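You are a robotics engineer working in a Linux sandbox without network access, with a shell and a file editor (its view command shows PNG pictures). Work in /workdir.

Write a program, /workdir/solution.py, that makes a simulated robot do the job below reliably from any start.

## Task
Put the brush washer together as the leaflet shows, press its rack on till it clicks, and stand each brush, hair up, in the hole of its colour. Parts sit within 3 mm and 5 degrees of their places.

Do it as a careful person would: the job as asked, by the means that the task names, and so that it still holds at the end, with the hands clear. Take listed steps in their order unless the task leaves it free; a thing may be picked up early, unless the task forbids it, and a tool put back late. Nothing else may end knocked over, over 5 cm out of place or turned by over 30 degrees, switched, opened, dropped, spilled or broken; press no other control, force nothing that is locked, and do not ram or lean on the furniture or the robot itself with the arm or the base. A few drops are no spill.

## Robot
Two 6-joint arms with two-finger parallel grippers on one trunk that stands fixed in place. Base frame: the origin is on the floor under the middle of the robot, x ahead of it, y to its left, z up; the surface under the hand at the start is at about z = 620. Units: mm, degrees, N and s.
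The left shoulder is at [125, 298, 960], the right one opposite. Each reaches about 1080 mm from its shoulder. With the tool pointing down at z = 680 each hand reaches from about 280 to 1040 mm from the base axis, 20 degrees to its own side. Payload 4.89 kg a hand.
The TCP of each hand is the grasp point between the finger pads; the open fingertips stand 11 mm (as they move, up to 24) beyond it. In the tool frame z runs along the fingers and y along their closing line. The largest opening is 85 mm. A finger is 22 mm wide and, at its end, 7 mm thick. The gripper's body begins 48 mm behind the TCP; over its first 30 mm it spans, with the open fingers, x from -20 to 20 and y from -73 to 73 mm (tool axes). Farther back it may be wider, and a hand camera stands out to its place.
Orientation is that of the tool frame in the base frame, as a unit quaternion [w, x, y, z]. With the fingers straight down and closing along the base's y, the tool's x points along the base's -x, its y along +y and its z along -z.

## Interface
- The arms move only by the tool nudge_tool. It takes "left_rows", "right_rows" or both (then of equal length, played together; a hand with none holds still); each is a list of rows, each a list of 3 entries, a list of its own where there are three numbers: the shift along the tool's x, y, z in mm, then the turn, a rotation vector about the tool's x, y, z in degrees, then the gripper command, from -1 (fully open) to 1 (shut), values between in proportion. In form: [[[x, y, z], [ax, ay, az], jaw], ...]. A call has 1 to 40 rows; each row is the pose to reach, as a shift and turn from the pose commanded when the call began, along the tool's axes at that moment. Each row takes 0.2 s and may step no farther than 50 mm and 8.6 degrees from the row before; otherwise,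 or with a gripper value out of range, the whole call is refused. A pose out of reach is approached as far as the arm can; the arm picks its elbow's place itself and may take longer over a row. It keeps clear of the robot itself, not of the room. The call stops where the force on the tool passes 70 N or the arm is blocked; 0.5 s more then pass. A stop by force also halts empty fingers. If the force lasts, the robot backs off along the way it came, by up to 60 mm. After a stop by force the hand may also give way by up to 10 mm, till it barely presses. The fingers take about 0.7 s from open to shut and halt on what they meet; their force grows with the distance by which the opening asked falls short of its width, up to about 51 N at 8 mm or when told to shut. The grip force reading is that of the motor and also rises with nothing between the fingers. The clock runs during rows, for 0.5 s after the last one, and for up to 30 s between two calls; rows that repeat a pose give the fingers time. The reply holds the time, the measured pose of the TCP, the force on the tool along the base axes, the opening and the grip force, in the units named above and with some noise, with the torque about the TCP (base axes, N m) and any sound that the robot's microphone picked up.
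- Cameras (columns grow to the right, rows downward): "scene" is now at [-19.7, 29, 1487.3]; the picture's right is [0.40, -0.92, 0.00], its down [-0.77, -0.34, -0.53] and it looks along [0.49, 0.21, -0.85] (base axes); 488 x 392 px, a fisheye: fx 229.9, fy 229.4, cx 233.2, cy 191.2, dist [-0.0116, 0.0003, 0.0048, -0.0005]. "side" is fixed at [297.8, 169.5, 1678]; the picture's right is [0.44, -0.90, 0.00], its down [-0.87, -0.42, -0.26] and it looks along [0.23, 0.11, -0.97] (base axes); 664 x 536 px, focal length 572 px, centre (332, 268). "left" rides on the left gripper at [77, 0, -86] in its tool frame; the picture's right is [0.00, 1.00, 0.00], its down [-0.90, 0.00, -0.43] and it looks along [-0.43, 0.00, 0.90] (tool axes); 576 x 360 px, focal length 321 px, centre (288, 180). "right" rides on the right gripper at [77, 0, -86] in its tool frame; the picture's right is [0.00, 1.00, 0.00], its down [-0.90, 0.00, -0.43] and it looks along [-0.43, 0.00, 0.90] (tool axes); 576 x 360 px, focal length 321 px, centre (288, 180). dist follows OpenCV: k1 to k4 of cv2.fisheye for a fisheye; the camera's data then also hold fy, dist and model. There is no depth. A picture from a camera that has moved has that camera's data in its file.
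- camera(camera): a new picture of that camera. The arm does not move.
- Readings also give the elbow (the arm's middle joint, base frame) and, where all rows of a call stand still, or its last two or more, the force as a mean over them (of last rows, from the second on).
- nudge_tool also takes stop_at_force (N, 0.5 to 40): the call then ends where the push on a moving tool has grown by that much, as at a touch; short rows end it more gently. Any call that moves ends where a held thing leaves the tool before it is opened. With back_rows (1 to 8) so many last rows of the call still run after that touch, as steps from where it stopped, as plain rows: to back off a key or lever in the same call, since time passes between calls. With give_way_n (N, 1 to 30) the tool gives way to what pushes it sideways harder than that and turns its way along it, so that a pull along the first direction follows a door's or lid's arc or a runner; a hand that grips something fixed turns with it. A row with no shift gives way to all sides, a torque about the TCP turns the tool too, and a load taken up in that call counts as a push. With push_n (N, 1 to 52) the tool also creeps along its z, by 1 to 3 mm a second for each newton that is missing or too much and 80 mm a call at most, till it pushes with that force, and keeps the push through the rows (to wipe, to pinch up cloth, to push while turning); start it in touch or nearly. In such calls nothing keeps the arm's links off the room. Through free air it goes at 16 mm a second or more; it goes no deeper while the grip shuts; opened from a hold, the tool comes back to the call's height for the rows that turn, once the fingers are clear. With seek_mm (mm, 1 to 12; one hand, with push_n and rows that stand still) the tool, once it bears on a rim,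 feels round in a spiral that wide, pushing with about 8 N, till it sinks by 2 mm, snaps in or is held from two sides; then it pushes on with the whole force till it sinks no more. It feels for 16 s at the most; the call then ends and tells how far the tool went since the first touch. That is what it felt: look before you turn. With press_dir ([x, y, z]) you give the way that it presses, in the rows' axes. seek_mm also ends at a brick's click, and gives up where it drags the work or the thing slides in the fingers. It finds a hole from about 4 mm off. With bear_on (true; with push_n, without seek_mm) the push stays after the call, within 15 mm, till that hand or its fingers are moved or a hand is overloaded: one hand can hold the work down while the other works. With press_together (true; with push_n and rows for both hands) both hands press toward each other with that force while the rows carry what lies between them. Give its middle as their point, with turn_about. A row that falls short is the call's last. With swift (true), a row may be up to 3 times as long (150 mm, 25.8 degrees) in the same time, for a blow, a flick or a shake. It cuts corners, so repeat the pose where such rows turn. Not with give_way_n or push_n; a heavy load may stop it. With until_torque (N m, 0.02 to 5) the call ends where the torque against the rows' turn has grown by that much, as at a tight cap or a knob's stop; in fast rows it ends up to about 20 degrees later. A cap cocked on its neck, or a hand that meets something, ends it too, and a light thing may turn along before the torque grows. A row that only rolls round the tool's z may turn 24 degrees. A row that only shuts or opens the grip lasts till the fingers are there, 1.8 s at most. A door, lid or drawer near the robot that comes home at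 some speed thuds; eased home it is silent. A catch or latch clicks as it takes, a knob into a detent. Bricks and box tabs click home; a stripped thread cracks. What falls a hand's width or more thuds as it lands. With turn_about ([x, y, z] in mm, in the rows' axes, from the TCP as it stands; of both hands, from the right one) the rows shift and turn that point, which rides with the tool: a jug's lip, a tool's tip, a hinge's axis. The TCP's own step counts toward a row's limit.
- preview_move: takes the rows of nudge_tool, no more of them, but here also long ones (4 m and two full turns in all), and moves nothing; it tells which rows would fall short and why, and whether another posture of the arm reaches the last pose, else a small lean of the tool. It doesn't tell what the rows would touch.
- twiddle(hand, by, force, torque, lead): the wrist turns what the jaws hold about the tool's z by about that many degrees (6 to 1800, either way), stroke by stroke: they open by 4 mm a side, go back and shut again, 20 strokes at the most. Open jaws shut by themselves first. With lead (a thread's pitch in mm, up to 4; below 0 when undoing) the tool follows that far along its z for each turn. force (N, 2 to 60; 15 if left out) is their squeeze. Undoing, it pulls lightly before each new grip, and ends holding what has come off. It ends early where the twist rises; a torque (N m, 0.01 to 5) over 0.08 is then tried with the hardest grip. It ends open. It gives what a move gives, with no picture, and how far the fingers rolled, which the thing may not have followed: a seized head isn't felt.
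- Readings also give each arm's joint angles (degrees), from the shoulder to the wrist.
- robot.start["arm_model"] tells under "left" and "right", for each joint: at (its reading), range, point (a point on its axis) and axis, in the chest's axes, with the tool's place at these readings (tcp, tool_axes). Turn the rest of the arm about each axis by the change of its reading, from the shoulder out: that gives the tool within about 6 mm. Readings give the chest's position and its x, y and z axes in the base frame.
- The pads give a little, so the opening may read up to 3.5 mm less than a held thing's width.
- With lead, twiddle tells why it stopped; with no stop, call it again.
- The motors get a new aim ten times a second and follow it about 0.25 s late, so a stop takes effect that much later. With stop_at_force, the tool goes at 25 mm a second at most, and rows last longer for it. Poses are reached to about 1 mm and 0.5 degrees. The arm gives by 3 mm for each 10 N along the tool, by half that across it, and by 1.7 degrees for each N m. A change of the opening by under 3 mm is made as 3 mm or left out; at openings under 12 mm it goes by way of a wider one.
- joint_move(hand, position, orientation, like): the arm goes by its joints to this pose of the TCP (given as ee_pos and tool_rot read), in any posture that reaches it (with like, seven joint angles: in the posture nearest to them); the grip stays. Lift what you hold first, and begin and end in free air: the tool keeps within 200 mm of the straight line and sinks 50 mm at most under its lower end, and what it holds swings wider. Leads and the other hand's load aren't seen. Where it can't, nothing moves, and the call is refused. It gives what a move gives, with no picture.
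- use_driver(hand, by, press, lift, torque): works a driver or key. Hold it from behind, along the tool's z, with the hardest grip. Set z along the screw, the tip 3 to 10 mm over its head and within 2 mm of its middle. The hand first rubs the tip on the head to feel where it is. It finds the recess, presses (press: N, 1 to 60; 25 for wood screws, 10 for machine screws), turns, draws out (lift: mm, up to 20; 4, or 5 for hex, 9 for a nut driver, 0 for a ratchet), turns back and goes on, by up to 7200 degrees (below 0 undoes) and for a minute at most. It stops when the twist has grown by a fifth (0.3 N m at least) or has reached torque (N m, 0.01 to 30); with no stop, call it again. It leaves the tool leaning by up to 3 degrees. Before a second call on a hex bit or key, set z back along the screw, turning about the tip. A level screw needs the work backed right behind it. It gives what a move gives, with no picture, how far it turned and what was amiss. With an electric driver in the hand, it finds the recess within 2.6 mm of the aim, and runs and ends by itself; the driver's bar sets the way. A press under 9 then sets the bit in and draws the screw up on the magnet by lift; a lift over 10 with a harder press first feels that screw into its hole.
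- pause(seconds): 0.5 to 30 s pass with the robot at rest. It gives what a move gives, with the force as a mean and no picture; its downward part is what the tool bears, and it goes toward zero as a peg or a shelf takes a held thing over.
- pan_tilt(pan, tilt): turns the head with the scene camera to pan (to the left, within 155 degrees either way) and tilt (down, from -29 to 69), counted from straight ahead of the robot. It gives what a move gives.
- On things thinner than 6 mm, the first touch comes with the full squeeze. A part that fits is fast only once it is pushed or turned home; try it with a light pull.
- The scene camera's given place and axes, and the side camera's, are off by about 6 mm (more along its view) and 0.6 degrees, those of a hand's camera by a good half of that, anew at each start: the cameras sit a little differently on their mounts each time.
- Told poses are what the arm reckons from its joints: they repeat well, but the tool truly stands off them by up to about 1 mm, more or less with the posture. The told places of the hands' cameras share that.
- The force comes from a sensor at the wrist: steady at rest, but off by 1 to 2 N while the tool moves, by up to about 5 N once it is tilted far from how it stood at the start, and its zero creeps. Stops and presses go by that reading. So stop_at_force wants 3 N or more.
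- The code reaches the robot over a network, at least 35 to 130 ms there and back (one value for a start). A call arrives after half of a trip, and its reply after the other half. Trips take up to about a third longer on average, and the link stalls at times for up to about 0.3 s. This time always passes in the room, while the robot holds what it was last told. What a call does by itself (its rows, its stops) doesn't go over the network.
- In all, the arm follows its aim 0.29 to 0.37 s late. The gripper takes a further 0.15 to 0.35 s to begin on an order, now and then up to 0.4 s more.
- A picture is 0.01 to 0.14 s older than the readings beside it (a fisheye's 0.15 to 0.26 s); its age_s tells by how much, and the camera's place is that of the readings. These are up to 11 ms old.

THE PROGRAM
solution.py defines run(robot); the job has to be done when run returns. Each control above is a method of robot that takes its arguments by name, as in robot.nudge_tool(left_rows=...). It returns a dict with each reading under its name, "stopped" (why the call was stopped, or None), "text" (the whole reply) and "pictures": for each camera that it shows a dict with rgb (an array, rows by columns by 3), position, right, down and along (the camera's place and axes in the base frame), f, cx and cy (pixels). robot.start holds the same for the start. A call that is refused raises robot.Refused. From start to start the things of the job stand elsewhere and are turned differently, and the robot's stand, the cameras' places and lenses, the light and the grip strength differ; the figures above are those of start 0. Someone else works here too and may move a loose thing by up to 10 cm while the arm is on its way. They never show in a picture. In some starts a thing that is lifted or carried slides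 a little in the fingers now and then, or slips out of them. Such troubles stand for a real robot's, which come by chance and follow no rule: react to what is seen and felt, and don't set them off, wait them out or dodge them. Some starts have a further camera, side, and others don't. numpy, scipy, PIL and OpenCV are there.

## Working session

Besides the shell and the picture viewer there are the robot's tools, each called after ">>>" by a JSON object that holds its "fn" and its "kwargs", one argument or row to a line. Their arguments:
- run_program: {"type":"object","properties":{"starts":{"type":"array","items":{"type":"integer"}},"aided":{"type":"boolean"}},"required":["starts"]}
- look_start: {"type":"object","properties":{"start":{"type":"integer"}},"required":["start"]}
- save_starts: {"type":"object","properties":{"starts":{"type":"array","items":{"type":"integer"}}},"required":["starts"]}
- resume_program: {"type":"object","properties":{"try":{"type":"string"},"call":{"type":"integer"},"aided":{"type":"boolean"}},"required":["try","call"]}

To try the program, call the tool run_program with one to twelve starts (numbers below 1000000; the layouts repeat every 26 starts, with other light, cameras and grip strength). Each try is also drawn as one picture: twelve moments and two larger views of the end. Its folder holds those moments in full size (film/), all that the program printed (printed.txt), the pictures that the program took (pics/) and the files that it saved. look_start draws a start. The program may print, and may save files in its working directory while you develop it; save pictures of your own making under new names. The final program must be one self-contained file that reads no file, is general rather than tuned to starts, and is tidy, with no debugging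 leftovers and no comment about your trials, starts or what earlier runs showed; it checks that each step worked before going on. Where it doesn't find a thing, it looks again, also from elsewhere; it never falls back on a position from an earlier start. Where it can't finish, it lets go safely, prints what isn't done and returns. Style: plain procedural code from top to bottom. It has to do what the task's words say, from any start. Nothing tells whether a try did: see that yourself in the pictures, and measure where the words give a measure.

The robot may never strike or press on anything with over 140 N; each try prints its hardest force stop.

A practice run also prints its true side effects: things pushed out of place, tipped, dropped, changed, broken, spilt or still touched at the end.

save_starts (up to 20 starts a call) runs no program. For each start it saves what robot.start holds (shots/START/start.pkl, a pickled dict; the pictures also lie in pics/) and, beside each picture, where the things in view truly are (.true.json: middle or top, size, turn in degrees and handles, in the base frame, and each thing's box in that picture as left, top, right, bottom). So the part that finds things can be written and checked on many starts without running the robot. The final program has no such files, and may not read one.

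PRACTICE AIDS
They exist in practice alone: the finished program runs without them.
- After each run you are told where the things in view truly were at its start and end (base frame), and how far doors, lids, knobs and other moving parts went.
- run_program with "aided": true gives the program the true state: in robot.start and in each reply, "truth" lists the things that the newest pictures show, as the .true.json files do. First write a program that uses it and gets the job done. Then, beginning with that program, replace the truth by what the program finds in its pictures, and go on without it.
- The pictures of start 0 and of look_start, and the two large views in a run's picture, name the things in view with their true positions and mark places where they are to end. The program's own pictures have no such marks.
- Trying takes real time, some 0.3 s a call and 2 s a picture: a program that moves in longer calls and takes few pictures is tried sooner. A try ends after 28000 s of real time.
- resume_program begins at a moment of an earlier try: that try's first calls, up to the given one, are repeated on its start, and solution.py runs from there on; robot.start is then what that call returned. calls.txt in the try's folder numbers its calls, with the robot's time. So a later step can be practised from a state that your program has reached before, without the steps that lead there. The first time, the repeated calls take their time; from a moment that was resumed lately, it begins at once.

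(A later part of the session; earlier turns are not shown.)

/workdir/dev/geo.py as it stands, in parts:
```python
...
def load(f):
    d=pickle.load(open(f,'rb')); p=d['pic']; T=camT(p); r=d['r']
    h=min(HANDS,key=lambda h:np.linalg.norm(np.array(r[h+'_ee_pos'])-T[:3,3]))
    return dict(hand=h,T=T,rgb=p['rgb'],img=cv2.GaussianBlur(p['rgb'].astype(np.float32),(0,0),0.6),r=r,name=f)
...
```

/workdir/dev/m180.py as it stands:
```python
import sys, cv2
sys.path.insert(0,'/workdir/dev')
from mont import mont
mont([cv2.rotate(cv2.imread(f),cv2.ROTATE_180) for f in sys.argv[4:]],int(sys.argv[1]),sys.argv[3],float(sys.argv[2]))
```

```bash
cd /workdir && cat dev/p2_arm.py && ls dev runs
```

```text
from p1_base import *
# ---------------------------------------------------------------- the arms as a model

UPPER_ARM, FOREARM, SIDEWAYS, WRIST, HAND_LENGTH = 425, 392, 134, 100, 242
JOINT_RANGE = np.array([[-165, -90, 12, -60, 25, -170], [165, 107, 158, 266, 155, 170]])
HOME = np.array([-25, -15, 120, 105, 90, -25.0])
MIRRORS = {'right': np.eye(4), 'left': np.diag([1.0, -1, 1, 1])}
DOWN = turn(y=180)
OPEN = 85


def rod(a, b, radius):
    """A row of overlapping balls, each as x, y, z, radius."""
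    count = int(np.ceil(np.linalg.norm(np.subtract(a, b)) / radius)) + 1
    return np.c_[np.linspace(a, b, count), np.full(count, radius)]


def carry(T, balls):
    return np.c_[apply(T, balls[:, :3]), balls[:, 3]]


LINKS = [np.r_[rod((0, 0, -130), (0, 0, 20), 72), rod((0, 40, 0), (0, 158, 0), 66)],
         np.r_[rod((0, 138, 70), (0, 138, 400), 58), rod((0, 30, 425), (0, 150, 425), 66)],
         np.r_[rod((0, 7, 40), (0, 7, 330), 46), rod((0, -10, 392), (0, 30, 392), 50)],
         rod((-15, 134, 0), (60, 134, 0), 50),
         rod((0, 0, 20), (0, 0, -70), 48)]


def fingertip(opening):
    """How far the fingertips stand beyond the TCP."""
    return np.sqrt(57.5 ** 2 - (opening / 2 - 5.5) ** 2) - 33


@lru_cache(None)
def hand_balls(opening):
    """The gripper and its camera, in the tool's frame."""
    h, tip = opening / 2, fingertip(opening)
    knuckle = (h + 25.7, tip - 51)
    finger = [rod((x, h + 3.75, tip - 3.75), (x, h + 3.75, tip - 34), 3.75)[::2] for x in (-7.3, 0, 7.3)]
    finger += [[[x, h + y, tip - 0.5, 0.5] for x in (-10, 10) for y in (0.5, 6.5)],
               rod((0, h + 7, tip - 15), (0, h + 12, tip - 40), 7)]
    finger += [rod((x, h + 7.7, tip - 44), (x, 13, -77), 8) for x in (-12, 12)]
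    finger += [rod((0, h + 12, tip - 46), (0, *knuckle), 11),
               rod((0, *knuckle), (0, 55 + opening / 12, -63 - opening / 3.5), 13)]
    finger = np.concatenate(finger)
    body = [rod((0, -25, -69), (0, 25, -69), 22), rod((0, 0, -112), (0, 0, -140), 44),
            [[82, 0, -97, 36], [50, 0, -125, 22]]]
    return np.concatenate([finger, finger * [1, -1, 1, 1], *body])


@lru_cache(None)
def part_balls(name):
    """Balls over the surface of a part."""
    points = [np.array(list(itertools.product(*[np.linspace(lo, hi, int((hi - lo) / 12) + 2) for lo, hi in b.T])))
              for b in SHAPES[name]]
    points = np.concatenate(points)
    points = points[np.unique(np.round(points / 10), axis=0, return_index=True)[1]]
    return np.c_[points, np.full(len(points), 2.0)]


def chain(hand, q):
    """The frames of the arm's links, and the tool's pose. The left arm is the mirror image of the right one."""
    frames = [state.shoulders[hand] @ MIRRORS[hand] @ turn(z=q[0])]
    for step in (turn(y=q[1]), shift(z=UPPER_ARM) @ turn(y=q[2]), shift(z=FOREARM) @ turn(y=-q[3]),
                 shift(WRIST, SIDEWAYS, 0) @ turn(x=90 - q[4])):
        frames.append(frames[-1] @ step)
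    return frames, frames[-1] @ shift(z=-HAND_LENGTH) @ turn(z=-q[5]) @ DOWN @ MIRRORS[hand]


def solve(hand, T):
    """The joint angles for a tool pose in the working posture (elbow up, wrist forward), or None."""
    T = MIRRORS[hand] @ inv(state.shoulders[hand]) @ T @ MIRRORS[hand]
    along = T[:3, 2]
    wrist = T[:3, 3] - HAND_LENGTH * along
    radius = np.hypot(wrist[0], wrist[1])
    if radius < SIDEWAYS + 25:
        return None
    swing = np.arctan2(wrist[1], wrist[0]) - np.arcsin(SIDEWAYS / radius)
    out, side = np.array([np.cos(swing), np.sin(swing), 0]), np.array([-np.sin(swing), np.cos(swing), 0])
    pitch = np.arctan2(-along @ out, -along[2])
    link = np.cos(pitch) * out - [0, 0, np.sin(pitch)]
    reach = wrist - WRIST * link
    r, z = reach @ out, reach[2]
    bend = (r * r + z * z - UPPER_ARM ** 2 - FOREARM ** 2) / (2 * UPPER_ARM * FOREARM)
    if abs(bend) >= 1:
        return None
    elbow = np.arccos(bend)
    lift = np.arctan2(r, z) - np.arctan2(FOREARM * np.sin(elbow), UPPER_ARM + FOREARM * bend)
    q = np.degrees([swing, lift, elbow, lift + elbow - pitch, np.arccos(np.clip(along @ side, -1, 1)),
                    np.arctan2(link @ T[:3, 1], -link @ T[:3, 0])])
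    q = (q - JOINT_RANGE[0]) % 360 + JOINT_RANGE[0]
    return q if (q <= JOINT_RANGE[1]).all() else None


def arm_balls(hand, q, opening, load=None):
    """Balls over each link, over the hand, and over its load (a part's name and its pose in the tool's frame)."""
    frames, T = chain(hand, q)
    groups = [carry(F, link) for F, link in zip(frames, LINKS)] + [carry(T, hand_balls(round(opening)))]
    return groups + ([carry(T @ load[1], part_balls(load[0]))] if load else [])


def arm_now(hand, loaded=True):
    return np.concatenate(arm_balls(hand, joints(hand), width(hand), state.held[hand] if loaded else None))


# ---------------------------------------------------------------- keeping clear

def leaflet_solids():
    """The leaflet stands like a tent. Until it has been seen, a wider one stands in for it."""
    known = state.leaflet is not None
    T = state.leaflet if known else state.board @ shift(275, 0, -BOARD_THICKNESS)
    half = LEAFLET_WIDTH / 2 + (8 if known else 130)
    lean = np.degrees(np.arctan2(LEAFLET_DEPTH / 2, LEAFLET_HEIGHT))
    slope = np.hypot(LEAFLET_DEPTH / 2, LEAFLET_HEIGHT)
    return [(T @ shift(x=-LEAFLET_DEPTH / 2) @ turn(y=lean), np.array([box(-5, 40, -half, half, 0, slope + 5)])),
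            (T, np.array([box(-20, LEAFLET_DEPTH / 2, -half, half, 0, LEAFLET_HEIGHT - 40)]))]


def surroundings(without=(), more=None):
    """All that the arm has to keep clear of, as boxes. Parts that are still unseen may stand anywhere."""
    places = {name: T for name, T in {**state.places, **(more or {})}.items() if name not in without}
    solids = [(state.board, BOARD), (state.board, WALLS), (state.chest, TRUNK), *leaflet_solids()]
    solids += [(T, SHAPES[name]) for name, T in places.items()]
    if not state.surveyed:
        solids.append((state.board, np.array([box(-210, 250, -500, 500, 0, 90)])))
    frames = np.array([inv(T @ shift(*b.mean(0))) for T, boxes in solids for b in boxes])
    halves = np.concatenate([(boxes[:, 1] - boxes[:, 0]) / 2 for _, boxes in solids])
    return frames[:, :3].reshape(-1, 4).T, halves


def gap_to_things(balls, world):
    frames, halves = world
    outside = np.abs((balls[:, :3] @ frames[:3] + frames[3]).reshape(len(balls), -1, 3)) - halves
    beyond = np.maximum(outside, 0)
    distance = np.sqrt(np.einsum('ijk,ijk->ij', beyond, beyond).min(1))
    return (np.where(distance > 0, distance, -3) - balls[:, 3]).min()


def gap_between(a, b):
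    squares = (a[:, :3] ** 2).sum(1)[:, None] + (b[:, :3] ** 2).sum(1) - 2 * a[:, :3] @ b[:, :3].T
    return (np.sqrt(np.maximum(squares, 0)) - a[:, 3:] - b[:, 3]).min()


def clearance(hand, q, opening, load, world, neighbour):
    """The least gap from the arm to the things, to itself and to the balls of the other arm."""
    if q is None:
        return -np.inf
    base, upper, fore, *outer = arm_balls(hand, q, opening, load)
    tip = np.concatenate(outer)
    moving = np.concatenate([upper[2:], fore, tip])
    return min(gap_to_things(moving, world), gap_between(moving, neighbour),
               gap_between(tip, np.r_[base, upper[:-2]]) + 5, gap_between(np.concatenate(outer[2:]), fore) + 10)


def joint_line(hand, a, b, step):
    """Joint angles along the straight line from a to b, close enough for the tool to move by about a step."""
    probes = [chain(hand, q)[1] for q in np.linspace(a, b, 7)]
    longest = max(max(d / step, angle / (step / 6)) for d, angle in map(apart, probes, probes[1:]))
    return np.linspace(a, b, int(np.ceil(max(6 * longest, np.abs(b - a).max() / 8))) + 2)[1:]


def ways(hand, a, b, any_posture):
    """Lists of corners that a way from a to b may take: straight, then over the top, then by chance."""
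    yield [a, b]
    A, B = chain(hand, a)[1], chain(hand, b)[1]
    for rise, back in ((50, 0), (110, 0), (0, 70), (180, 0), (100, 70), (260, 0)):
        above = [solve(hand, shift(z=max(min(A[2, 3], B[2, 3]) + rise - T[2, 3], rise / 3)) @ T @ shift(z=-back))
                 for T in (A, B)]
        if not any_posture and all(q is not None for q in above):
            yield [a, *above, b]
    for spread in np.linspace(10, 60, 400):
        count = state.random.integers(1, 3)
        via = np.linspace(a, b, count + 2)[1:-1] + state.random.normal(0, spread, (count, 6)) * [.5, .5, .6, 1, .5, 1]
        yield [a, *np.clip(via, *JOINT_RANGE), b]


def in_working_posture(hand, q):
    same = solve(hand, chain(hand, q)[1])
    return same is not None and np.abs(same - q).max() < 1


def find_way(hand, goal, any_posture=False):
    """A clear way to these joint angles, as its corners, or None. It may be tight only near its ends."""
    start = joints(hand)
    scene = (width(hand), state.held[hand], surroundings(), arm_now(other(hand)))
    ends = [(chain(hand, q)[1], clearance(hand, q, *scene) - 2) for q in (start, goal)]

    def is_clear(q):
        T = chain(hand, q)[1]
        need = min([22] + [gap + 0.1 * np.linalg.norm(T[:3, 3] - end[:3, 3]) for end, gap in ends])
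        near_start = np.abs(q - start).max() < 10
        return (any_posture or near_start or in_working_posture(hand, q)) and clearance(hand, q, *scene) >= need

    for way in ways(hand, start, goal, any_posture):
        if all(map(is_clear, way[1:-1])):
            line = np.concatenate([joint_line(hand, a, b, 20) for a, b in zip(way, way[1:])])
            if all(map(is_clear, state.random.permutation(line))):
                return way
    return None


# ---------------------------------------------------------------- moving

def tool(hand):
    w, x, y, z = state.reading[hand + '_tool_rot']
    T = shift(*state.reading[hand + '_ee_pos'])
    T[:3, :3] = Rotation.from_quat([x, y, z, w]).as_matrix()
    return T


def joints(hand):
    return np.delete(np.array(state.reading[hand + '_joint angles'], float), 2)


def width(hand):
    return float(np.clip(state.reading[hand + '_width'], 0, OPEN))


def force(hand):
    return np.array(state.reading[hand + '_wrist_force'], float)


def rest(seconds=0.5):
    state.reading = state.robot.pause(seconds=seconds)


def nudge(hand, poses, **options):
    """One call that takes the tool through these poses. Gives why it stopped early, or None."""
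    jaw = 1 - 2 * state.opening[hand] / OPEN
    steps = [twist(inv(state.aim[hand]) @ T).tolist() for T in poses]
    state.reading = state.robot.nudge_tool(**{hand + '_rows': [[d[:3], d[3:], jaw] for d in steps]}, **options)
    stopped = state.reading['stopped']
    distance, angle = apart(poses[-1], tool(hand))
    unloaded = np.linalg.norm(force(hand)) < 5
    lost = stopped or 'push_n' in options or unloaded and (distance > 1.8 or angle > 0.8)
    log('nudge', hand, len(poses), options, 'off', round(distance, 1), round(angle, 2), force(hand), width(hand), stopped, remarks()) #DEV
    state.aim[hand] = tool(hand) if lost else poses[-1]
    return stopped


def follow(hand, poses, **options):
    """Takes the tool through any number of poses. Gives why it stopped early, or None."""
    while poses:
        count = len(list(itertools.takewhile(lambda T: apart(state.aim[hand], T)[1] < 110, poses[:40])))
        stopped = nudge(hand, poses[:count], **options)
        if stopped:
            return stopped
        poses = poses[count:]
    return None


def line(A, B, step):
    d = twist(inv(A) @ B)
    count = int(np.ceil(max(np.linalg.norm(d[:3]) / step, np.linalg.norm(d[3:]) / 5, 1)))
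    return [A @ pose(d * k / count) for k in range(1, count + 1)]


def move(hand, T, step=20, **options):
    """Moves the tool in a straight line. Gives why it stopped early, or None."""
    return follow(hand, line(state.aim[hand], T, step), **options)


def set_fingers(hand, opening):
    if opening != state.opening[hand]:
        state.opening[hand] = opening
        nudge(hand, [state.aim[hand]] * 3)


def travel(hand, T):
    """Takes the tool to a pose by a clear way. False if there is none, or if the arm fell short."""
    goal = solve(hand, T)
    way = None if goal is None else find_way(hand, goal)
    if way is None:
        log('no way', hand, goal) #DEV
        return False
    poses = line(state.aim[hand], chain(hand, way[0])[1], 30)
    for a, b in zip(way, way[1:]):
        poses += [chain(hand, q)[1] for q in joint_line(hand, a, b, 26 if state.held[hand] else 36)]
        poses.append(poses[-1])
    stopped = follow(hand, poses)
    if stopped:
        raise Trouble(f'the {hand} arm was stopped on its way: {stopped}')
    distance, angle = apart(tool(hand), T)
    return distance < 6 and angle < 3


def go_home(hand):
    if np.abs(joints(hand) - HOME).max() > 5 and not travel(hand, chain(hand, HOME)[1]):
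        raise Trouble(f'the {hand} arm found no way back')


def take_working_posture(hand):
    """Brings an arm that starts bent the other way round into the working posture, in short joint moves."""
    for _ in range(5):
        if in_working_posture(hand, joints(hand)):
            return
        way = find_way(hand, HOME, any_posture=True) or []
        for q in (q for a, b in zip(way, way[1:]) for q in joint_line(hand, a, b, 150)):
            T = chain(hand, q)[1]
            x, y, z, w = Rotation.from_matrix(T[:3, :3]).as_quat().tolist()
            try:
                state.reading = state.robot.joint_move(hand=hand, position=T[:3, 3].tolist(), orientation=[w, x, y, z],
                                                       like=np.insert(q, 2, 0).tolist())
            except state.robot.Refused as refusal:
                log('refused', q, refusal) #DEV
                break
            log('joint', q, joints(hand), remarks()) #DEV
            state.aim[hand] = tool(hand)
            if state.reading['stopped'] or np.abs(joints(hand) - q).max() > 15:
                break
    if not in_working_posture(hand, joints(hand)):
        raise Trouble(f'the {hand} arm could not be brought into its working posture')
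dev:
c1.py
g1.py
g2.pkl
g2.py
g3.py
g4.py
geo.py
geo_base.py
m180.py
mont.py
ortho.py
p1_base.py
p2_arm.py
summ.py
t_kin.py
xlib.py

runs:
002_start1
004_start0
005_start1
006_start0
007_start0
008_start0
```

```bash
cd /workdir && cat dev/mont.py dev/ortho.py dev/xlib.py && cat shots/0/pics/000_scene.true.json | head -80 && ls shots/0/pics runs/004_start0 runs/006_start0
```

```text
import cv2, numpy as np, sys
def mont(files,cols,out,scale=1.0):
    ims=[cv2.imread(f) if isinstance(f,str) else f for f in files]
    ims=[cv2.resize(i,None,fx=scale,fy=scale,interpolation=cv2.INTER_AREA if scale<1 else cv2.INTER_CUBIC) for i in ims]
    h=max(i.shape[0] for i in ims); w=max(i.shape[1] for i in ims)
    rows=(len(ims)+cols-1)//cols
    M=np.zeros((rows*h,cols*w,3),np.uint8)
    for k,i in enumerate(ims):
        M[k//cols*h:k//cols*h+i.shape[0],k%cols*w:k%cols*w+i.shape[1]]=i
    cv2.imwrite(out,M)
if __name__=='__main__':
    mont(sys.argv[4:],int(sys.argv[1]),sys.argv[3],float(sys.argv[2]))
import numpy as np, cv2, pickle
def proj(pic,P):
    d=P-pic['position']; x,y,z=d@pic['right'],d@pic['down'],d@pic['along']
    if pic.get('model')=='fisheye':
        r=np.hypot(x,y)+1e-9; th=np.arctan2(r,z); k=pic['dist']
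        t=th*(1+k[0]*th**2+k[1]*th**4+k[2]*th**6+k[3]*th**8)
        return np.stack([pic['cx']+pic['f']*t*x/r,pic['cy']+pic['fy']*t*y/r],-1)
    z=np.maximum(z,1)
    return np.stack([pic['cx']+pic['f']*x/z,pic['cy']+pic['f']*y/z],-1)
def ortho(pic,z,xr,yr,res,grid,org=(0,0)):
    X,Y=np.meshgrid(np.arange(xr[1],xr[0],-res),np.arange(yr[1],yr[0],-res),indexing='ij')
    uv=proj(pic,np.stack([X+org[0],Y+org[1],X*0+z],-1)).astype(np.float32)-0.5
    im=cv2.remap(pic['rgb'][:,:,::-1].copy(),uv[...,0],uv[...,1],cv2.INTER_CUBIC)
    im=(255*(im/255.)**0.7).astype(np.uint8); ov=im.copy()
    for x in np.arange(np.ceil(xr[0]/grid)*grid,xr[1],grid):
        r=int(round((xr[1]-x)/res)); cv2.line(ov,(0,r),(9999,r),(0,255,255),1); cv2.putText(im,'%g'%x,(0,r),0,.4,(0,255,0))
    for y in np.arange(np.ceil(yr[0]/grid)*grid,yr[1],grid):
        c=int(round((yr[1]-y)/res)); cv2.line(ov,(c,0),(c,9999),(0,255,255),1); cv2.putText(im,'%g'%y,(c,10),0,.35,(0,255,0))
    return cv2.addWeighted(im,.75,ov,.25,0)
import numpy as np, cv2, pickle
from scipy.spatial.transform import Rotation as Rot
S={}
def note(r):
    S['r']=r
    return r
def pose(h):
    r=S['r']; w,x,y,z=r[h+'_tool_rot']
    return np.array(r[h+'_ee_pos'],float), Rot.from_quat([x,y,z,w]).as_matrix()
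def rows_to(h,p,R,jaw,step=45,ang=8):
    p0,R0=pose(h)
    d=R0.T@(np.array(p,float)-p0); rv=np.degrees(Rot.from_matrix(R0.T@R).as_rotvec())
    n=int(max(1,np.ceil(max(np.linalg.norm(d)/step,np.linalg.norm(rv)/ang))))
    return [[list(d*k/n),list(rv*k/n),jaw] for k in range(1,n+1)]
def go(h,p,R,jaw=-1,step=45,ang=8,**kw):
    rows=rows_to(h,p,R,jaw,step,ang)
    while len(rows)>39:
        note(S['robot'].nudge_tool(**{h+'_rows':rows[:39]},**kw)); rows=rows_to(h,p,R,jaw,step,ang)
    r=note(S['robot'].nudge_tool(**{h+'_rows':rows+rows[-1:]},**kw))
    q,Q=pose(h)
    if np.linalg.norm(q-p)>3 or r['stopped']: print('go',h,np.round(p,1),'err',np.round(q-p,1),r['stopped'],r[h+'_joint angles'])
    return r
def rz(a): return Rot.from_euler('z',a,degrees=True).as_matrix()
def ry(a): return Rot.from_euler('y',a,degrees=True).as_matrix()
def rx(a): return Rot.from_euler('x',a,degrees=True).as_matrix()
DOWN=np.array([[-1,0,0],[0,1,0],[0,0,-1.]])
CAMP=np.array([77,0,-86.]); CAMA=np.array([-0.4293,0,0.9032])
def view(h,target,dist,yaw,elev,jaw=-1,name=None):
    # camera looks toward heading yaw, elev degrees below level
    R=rz(yaw)@ry(elev-64.58)@DOWN
    c=np.array(target,float)-dist*(R@CAMA)
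    go(h,c-R@CAMP,R,jaw)
    return snap(h,name)
def snap(h,name=None):
    r=S['robot'].camera(camera=h)
    pic=r['pictures'][h]
    if name:
        cv2.imwrite(name+'.png',pic['rgb'][:,:,::-1]); pickle.dump({'pic':pic,'r':{k:v for k,v in S['r'].items() if k!='pictures'}},open(name+'.pkl','wb'))
    return pic
{"time_s": 0.0, "things": [{"name": "long divider", "centre": [718.0, 440.0, 672.0], "size": [9.0, 141.0, 81.0], "yaw": 180.0, "tilt": 3, "foot_top_z": [632.0, 713.0], "box": [205, 126, 232, 144]}, {"name": "short divider", "centre": [633.0, 440.0, 672.0], "size": [98.0, 4.0, 81.0], "yaw": -90.0, "tilt": 0, "foot_top_z": [632.0, 713.0], "box": [201, 139, 220, 154]}, {"name": "scrub plate", "centre": [646.0, 608.0, 670.0], "size": [92.0, 139.0, 82.0], "yaw": -171.0, "tilt": 0, "foot_top_z": [629.0, 711.0], "box": [169, 126, 200, 150]}, {"name": "wiper comb", "centre": [497.0, 377.0, 644.0], "size": [16.0, 166.0, 30.0], "yaw": 179.0, "tilt": 0, "foot_top_z": [629.0, 659.0], "box": [193, 165, 227, 182]}, {"name": "flat wash brush", "centre": [605.0, -71.0, 649.0], "size": [14.0, 11.0, 195.0], "yaw": -90.0, "tilt": 90, "foot_top_z": [642.0, 656.0], "box": [304, 171, 315, 205]}, {"name": "stippling brush", "centre": [605.0, -9.0, 649.0], "size": [31.0, 11.0, 195.0], "yaw": -90.0, "tilt": 90, "foot_top_z": [640.0, 657.0], "box": [291, 168, 304, 201]}, {"name": "pointed brush", "centre": [605.0, -131.0, 649.0], "size": [11.0, 11.0, 195.0], "yaw": -90.0, "tilt": 90, "foot_top_z": [642.0, 655.0], "box": [317, 176, 326, 210]}, {"name": "brush rack", "centre": [808.0, -92.0, 646.0], "size": [150.0, 34.0, 62.0], "yaw": 12.0, "tilt": 91, "foot_top_z": [620.0, 671.0], "box": [314, 146, 329, 173]}, {"name": "brush basin", "centre": [638.0, 200.0, 664.0], "size": [210.0, 210.0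, 70.0], "yaw": -90.0, "tilt": 0, "foot_top_z": [629.0, 699.0], "box": [227, 144, 282, 190]}, {"name": "washer parts board", "centre": [638.0, 200.0, 635.0], "size": [880.0, 330.0, 30.0], "yaw": -90.0, "tilt": 0, "foot_top_z": [620.0, 650.0], "box": [163, 124, 345, 229]}]}runs/004_start0:
basin_a.pkl
basin_a.png
basin_b.pkl
basin_b.png
basin_c.pkl
basin_c.png
basin_d.pkl
basin_d.png
basin_e.pkl
basin_e.png
basin_f.pkl
basin_f.png
basin_g.pkl
basin_g.png
brush_a.pkl
brush_a.png
calls.txt
comb_a.pkl
comb_a.png
comb_b.pkl
comb_b.png
div_top.pkl
div_top.png
film
film.png
leaf0.pkl
leaf0.png
leaf1.pkl
leaf1.png
leaf2.pkl
leaf2.png
leaf3.pkl
leaf3.png
long_a.pkl
long_a.png
pics
printed.txt
rack_a.pkl
rack_a.png
rack_b.pkl
rack_b.png
rack_c.pkl
rack_c.png
scrub_a.pkl
scrub_a.png
scrub_b.pkl
scrub_b.png
scrub_c.pkl
scrub_c.png
short_a.pkl
short_a.png
solution.py

runs/006_start0:
L00.pkl
L00.png
L01.pkl
L01.png
L02.pkl
L02.png
L03.pkl
L03.png
L04.pkl
L04.png
L05.pkl
L05.png
L06.pkl
L06.png
L07.pkl
L07.png
L08.pkl
L08.png
L09.pkl
L09.png
L10.pkl
L10.png
L11.pkl
L11.png
L12.pkl
L12.png
L13.pkl
L13.png
L14.pkl
L14.png
L15.pkl
L15.png
L16.pkl
L16.png
L17.pkl
L17.png
L18.pkl
L18.png
R19.pkl
R19.png
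R20.pkl
R20.png
R21.pkl
R21.png
R22.pkl
R22.png
R23.pkl
R23.png
R24.pkl
R24.png
calls.txt
film
film.png
pics
printed.txt
solution.py

shots/0/pics:
000_left.json
000_left.png
000_left.true.json
000_right.json
000_right.png
000_right.true.json
000_scene.json
000_scene.png
000_scene.true.json
000_side.json
000_side.png
000_side.true.json
```

View /workdir/start0/pics/000_side.png

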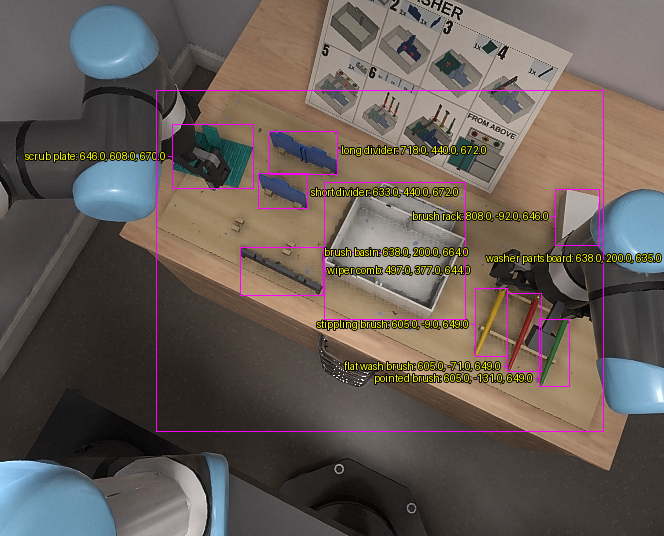

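```bash
cd /workdir && R=runs/004_start0 && python3 dev/m180.py 3 1.0 /tmp/a.png $R/basin_a.png $R/basin_c.png $R/basin_e.png $R/rack_a.png $R/rack_b.png $R/rack_c.png $R/long_a.png $R/comb_a.png $R/scrub_a.png $R/brush_a.png $R/div_top.png $R/scrub_b.png; python3 dev/mont.py 2 1.4 /tmp/b.png $R/leaf0.png $R/leaf1.png $R/leaf2.png $R/leaf3.png
```

```text
(no output)
```

View /tmp/a.png

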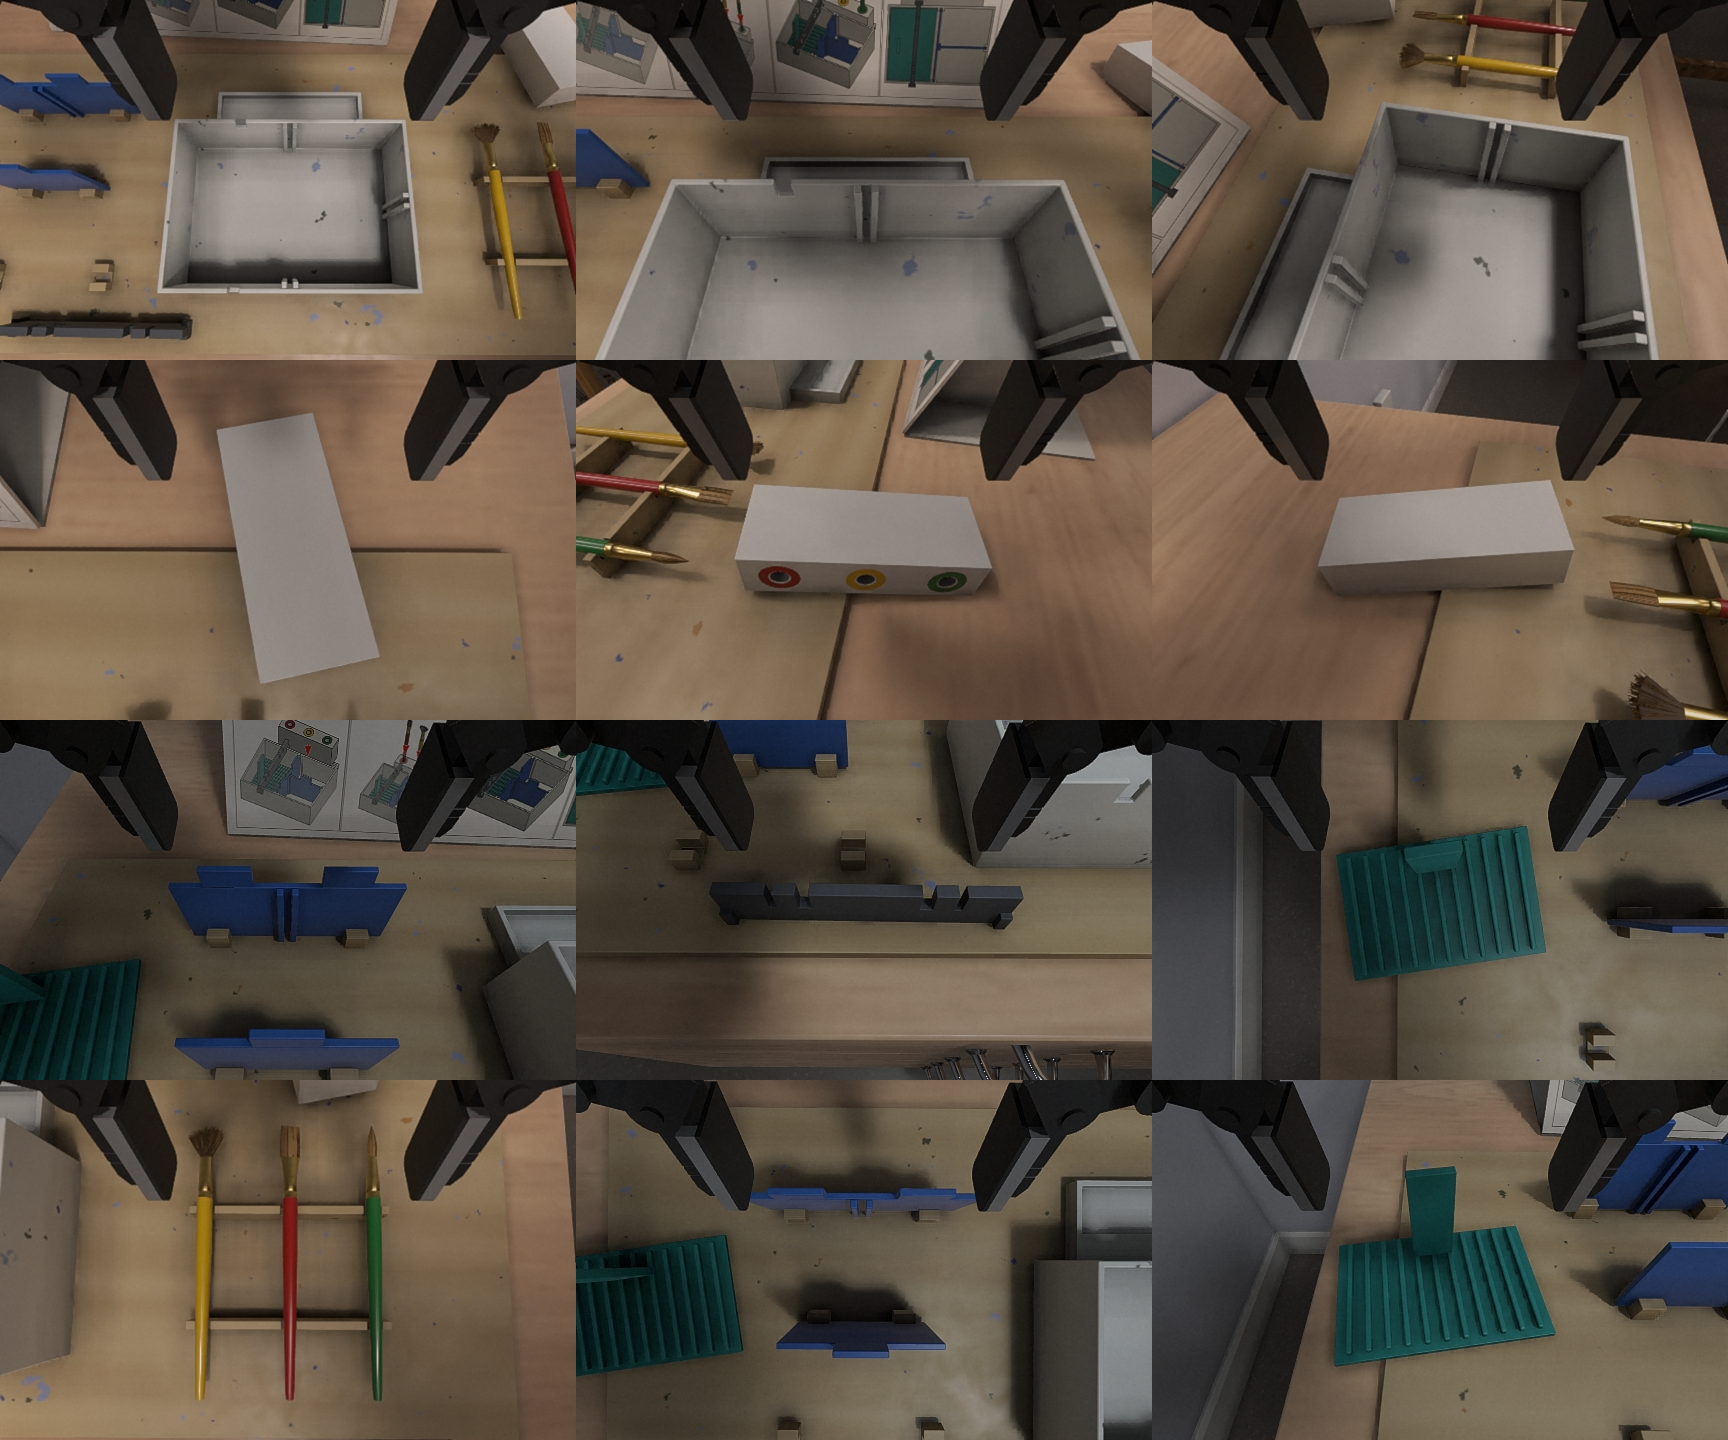

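View /tmp/b.png

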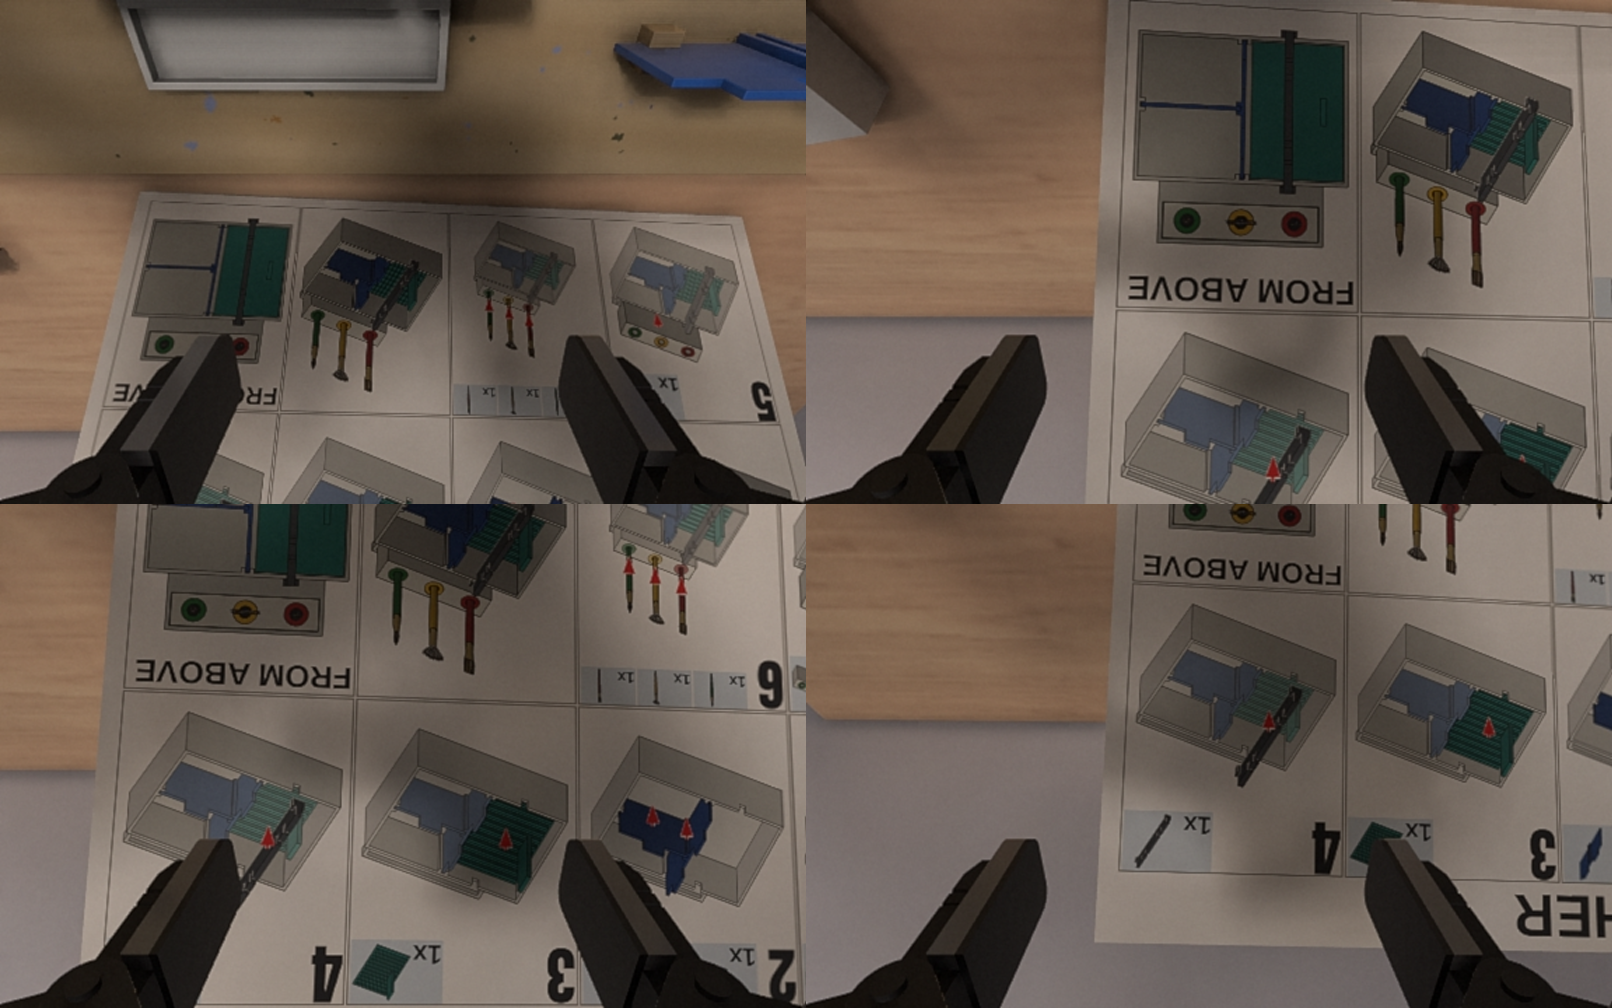

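```bash
cd /workdir && cat dev/geo_base.py | head -150; wc -l dev/*.py; cat dev/summ.py; python3 - <<'E'
import pickle
s=pickle.load(open('shots/0/start.pkl','rb'))
print(s.keys())
for k,p in s['pictures'].items(): print(k,{a:(b if a!='rgb' else b.shape) for a,b in p.items()})
print(s['arm_model']['left'])
E
```

```text
"""Assembles the brush washer and stands the brushes in its rack.

Poses are 4 x 4 matrices in mm. The basin's frame has its origin on the board under the basin's middle,
x toward the rack's socket, y to the left and z up. Each part's frame has these axes once it is in place.
"""
import itertools

import cv2
import numpy as np
from scipy.spatial.transform import Rotation

HANDS = ('left', 'right')


# ---------------------------------------------------------------- poses

def pose(shift=(0, 0, 0), turn=(0, 0, 0)):
    """A pose from a shift and a rotation vector in degrees."""
    T = np.eye(4)
    T[:3, :3] = cv2.Rodrigues(np.radians(np.asarray(turn, float)))[0]
    T[:3, 3] = shift
    return T


def shift(x=0, y=0, z=0):
    return pose((x, y, z))


def turn(x=0, y=0, z=0):
    return pose(turn=(x, y, z))


def inv(T):
    U = np.eye(4)
    U[:3, :3] = T[:3, :3].T
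    U[:3, 3] = -T[:3, :3].T @ T[:3, 3]
    return U


def apply(T, points):
    return np.asarray(points, float) @ T[:3, :3].T + T[:3, 3]


def twist(T):
    """The shift and the rotation vector in degrees of a pose, as six numbers."""
    return np.r_[T[:3, 3], np.degrees(Rotation.from_matrix(T[:3, :3]).as_rotvec())]


def apart(A, B):
    """The distance and the angle between two poses."""
    d = twist(inv(A) @ B)
    return np.linalg.norm(d[:3]), np.linalg.norm(d[3:])


def between(A, B, share):
    d = twist(inv(A) @ B) * share
    return A @ pose(d[:3], d[3:])


def unit(v):
    return v / np.maximum(np.linalg.norm(v, axis=-1, keepdims=True), 1e-9)


def heading(T):
    return np.degrees(np.arctan2(T[1, 0], T[0, 0]))


# ---------------------------------------------------------------- shapes

def box(x0, x1, y0, y1, z0, z1):
    return np.sort(np.array([[x0, y0, z0], [x1, y1, z1]], float), axis=0)


def corners(b):
    return np.array(list(itertools.product(*b.T)))


def creases(boxes, longest=12):
    """The edges of a body of boxes, in short pieces: their ends, and the normals of their two faces."""
    found = {}
    eye = np.eye(3)
    for b, a in itertools.product(boxes, range(3)):
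        u, v = (a + 1) % 3, (a + 2) % 3
        cuts = np.unique(np.clip(boxes[:, :, a], b[0, a], b[1, a]))
        signs = np.array(list(itertools.product((-1, 1), repeat=2)))
        for cu, cv in itertools.product(b[:, u], b[:, v]):
            foot = cu * eye[u] + cv * eye[v]
            mids = foot + np.outer((cuts[1:] + cuts[:-1]) / 2, eye[a])
            probes = (mids[:, None] + 0.02 * signs @ eye[[u, v]])[:, :, None]
            filled = ((probes > boxes[:, 0]) & (probes < boxes[:, 1])).all(-1).any(-1)
            for kind, run in itertools.groupby(range(len(mids)), lambda i: tuple(filled[i])):
                run = list(run)
                if sum(kind) not in (1, 3):
                    continue
                out = -signs[np.argmax(kind)] if sum(kind) == 1 else signs[np.argmin(kind)]
                lo, hi = cuts[run[0]], cuts[run[-1] + 1]
                steps = np.linspace(lo, hi, int(np.ceil((hi - lo) / longest)) + 1)
                for s, e in zip(steps, steps[1:]):
                    piece = [foot + s * eye[a], foot + e * eye[a], out[0] * eye[u], out[1] * eye[v]]
                    found[tuple(np.round(np.r_[piece[0], piece[1]], 2))] = piece
    return np.array(list(found.values()))


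def circle(centre, radius, count=10):
    """A level circle as edge pieces."""
    a = np.linspace(0, 2 * np.pi, count + 1)
    rim = centre + radius / np.cos(np.pi / count) ** 0.8 * np.c_[np.cos(a), np.sin(a), 0 * a]
    up = np.tile([0, 0, 1.0], (count, 1))
    return np.stack([rim[:-1], rim[1:], up, up], 1)
   26 dev/c1.py
    9 dev/g1.py
   19 dev/g2.py
   26 dev/g3.py
   18 dev/g4.py
  129 dev/geo.py
  109 dev/geo_base.py
    4 dev/m180.py
   12 dev/mont.py
   19 dev/ortho.py
  210 dev/p1_base.py
  312 dev/p2_arm.py
   12 dev/summ.py
   16 dev/t_kin.py
   39 dev/xlib.py
  960 total
import pickle, json, glob, os,sys
for s in range(20,26):
    d=pickle.load(open(f'shots/{s}/start.pkl','rb'))
    T={}
    for f in glob.glob(f'shots/{s}/pics/*.true.json'):
        for t in json.load(open(f))['things']: T[t['name']]=t
    print('==',s,list(d['pictures']),d['left_ee_pos'],d['right_ee_pos'],d['head pan, tilt'])
    print('   ',d['left_joint angles'],d['right_joint angles'])
    for n in sorted(T):
        t=T[n]
        if 'size' not in t: print(t); continue
        if any(k in n for k in ('basin','rack','scrub','comb','leaf','long')): print('   ',n,t['centre'],t['yaw'],t['tilt'],t['foot_top_z'])
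dict_keys(['stopped', 'text', 'clock', 'left_ee_pos', 'left_tool_rot', 'left_wrist_force', 'left_moment', 'left_width', 'left_grip_force', 'left_joint angles', 'left_elbow', 'right_ee_pos', 'right_tool_rot', 'right_wrist_force', 'right_moment', 'right_width', 'right_grip_force', 'right_joint angles', 'right_elbow', 'chest position', 'chest axes', 'head pan, tilt', 'pictures', 'arm_model'])
scene {'position': array([ -19.7,   29. , 1487.3]), 'right': array([ 0.4007, -0.9162,  0.    ]), 'down': array([-0.7747, -0.3388, -0.5338]), 'along': array([ 0.4891,  0.2139, -0.8456]), 'f': 229.9, 'cx': 233.2, 'cy': 191.2, 'fy': 229.4, 'dist': array([-0.0116,  0.0003,  0.0048, -0.0005]), 'model': 'fisheye', 'age_s': 0.179, 'rgb': (392, 488, 3)}
right {'position': array([ 484.3,   -5. , 1001.4]), 'right': array([0.0027, 1.    , 0.0016]), 'down': array([ 0.9029, -0.0031,  0.4297]), 'along': array([ 4.298e-01,  3.000e-04, -9.029e-01]), 'f': 321.3, 'cx': 288.0, 'cy': 180.0, 'age_s': 0.037, 'rgb': (360, 576, 3)}
left {'position': array([ 439.6,  508.8, 1013.3]), 'right': array([-1.0e-04,  1.0e+00,  1.9e-03]), 'down': array([ 9.032e-01, -8.000e-04,  4.293e-01]), 'along': array([ 0.4293,  0.0018, -0.9032]), 'f': 321.3, 'cx': 288.0, 'cy': 180.0, 'age_s': 0.036, 'rgb': (360, 576, 3)}
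side {'position': array([ 297.8,  169.5, 1678. ]), 'right': array([ 0.439 , -0.8985,  0.    ]), 'down': array([-0.8679, -0.4241, -0.2587]), 'along': array([ 0.2324,  0.1136, -0.966 ]), 'f': 571.7, 'cx': 332.0, 'cy': 268.0, 'age_s': 0.023, 'rgb': (536, 664, 3)}
{'at': [-27.9, 2.33, 0.0, 121.01, 123.3, 90.03, -27.91], 'range': [[-170.0, 170.0], [-95.0, 112.0], [0.0, 0.0], [2.0, 164.0], [-66.0, 273.0], [-170.0, 170.0], [-175.0, 175.0]], 'point': [[60.0, 420.0, 0.0], [124.6, 298.0, 0.0], [124.6, 298.0, 0.0], [78.5, 421.9, 424.6], [368.0, 575.1, 209.2], [427.4, 462.9, 209.2], [515.7, 509.7, 109.1]], 'axis': [[0.0, 0.0, -1.0], [-0.4679, 0.8838, 0.0], [0.0, 0.0, 0.0], [-0.4679, 0.8838, 0.0], [0.4679, -0.8838, 0.0], [0.8838, 0.4679, -0.0007], [0.0009, -0.0002, 1.0]], 'slides': [False, False, False, False, False, False, False], 'tcp': [515.6, 509.7, -32.9], 'tool_axes': [[-1.0, 0.0002, 0.0009], [0.0002, 1.0, 0.0002], [-0.0009, 0.0002, -1.0]]}
```

```bash
cd /workdir && python3 dev/mont.py 4 0.9 /tmp/a.png $(for i in 0 1 3 5 8 12 15 16 17 19 22 25; do echo shots/$i/pics/000_scene.png; done)
```

```text
(no output)
```

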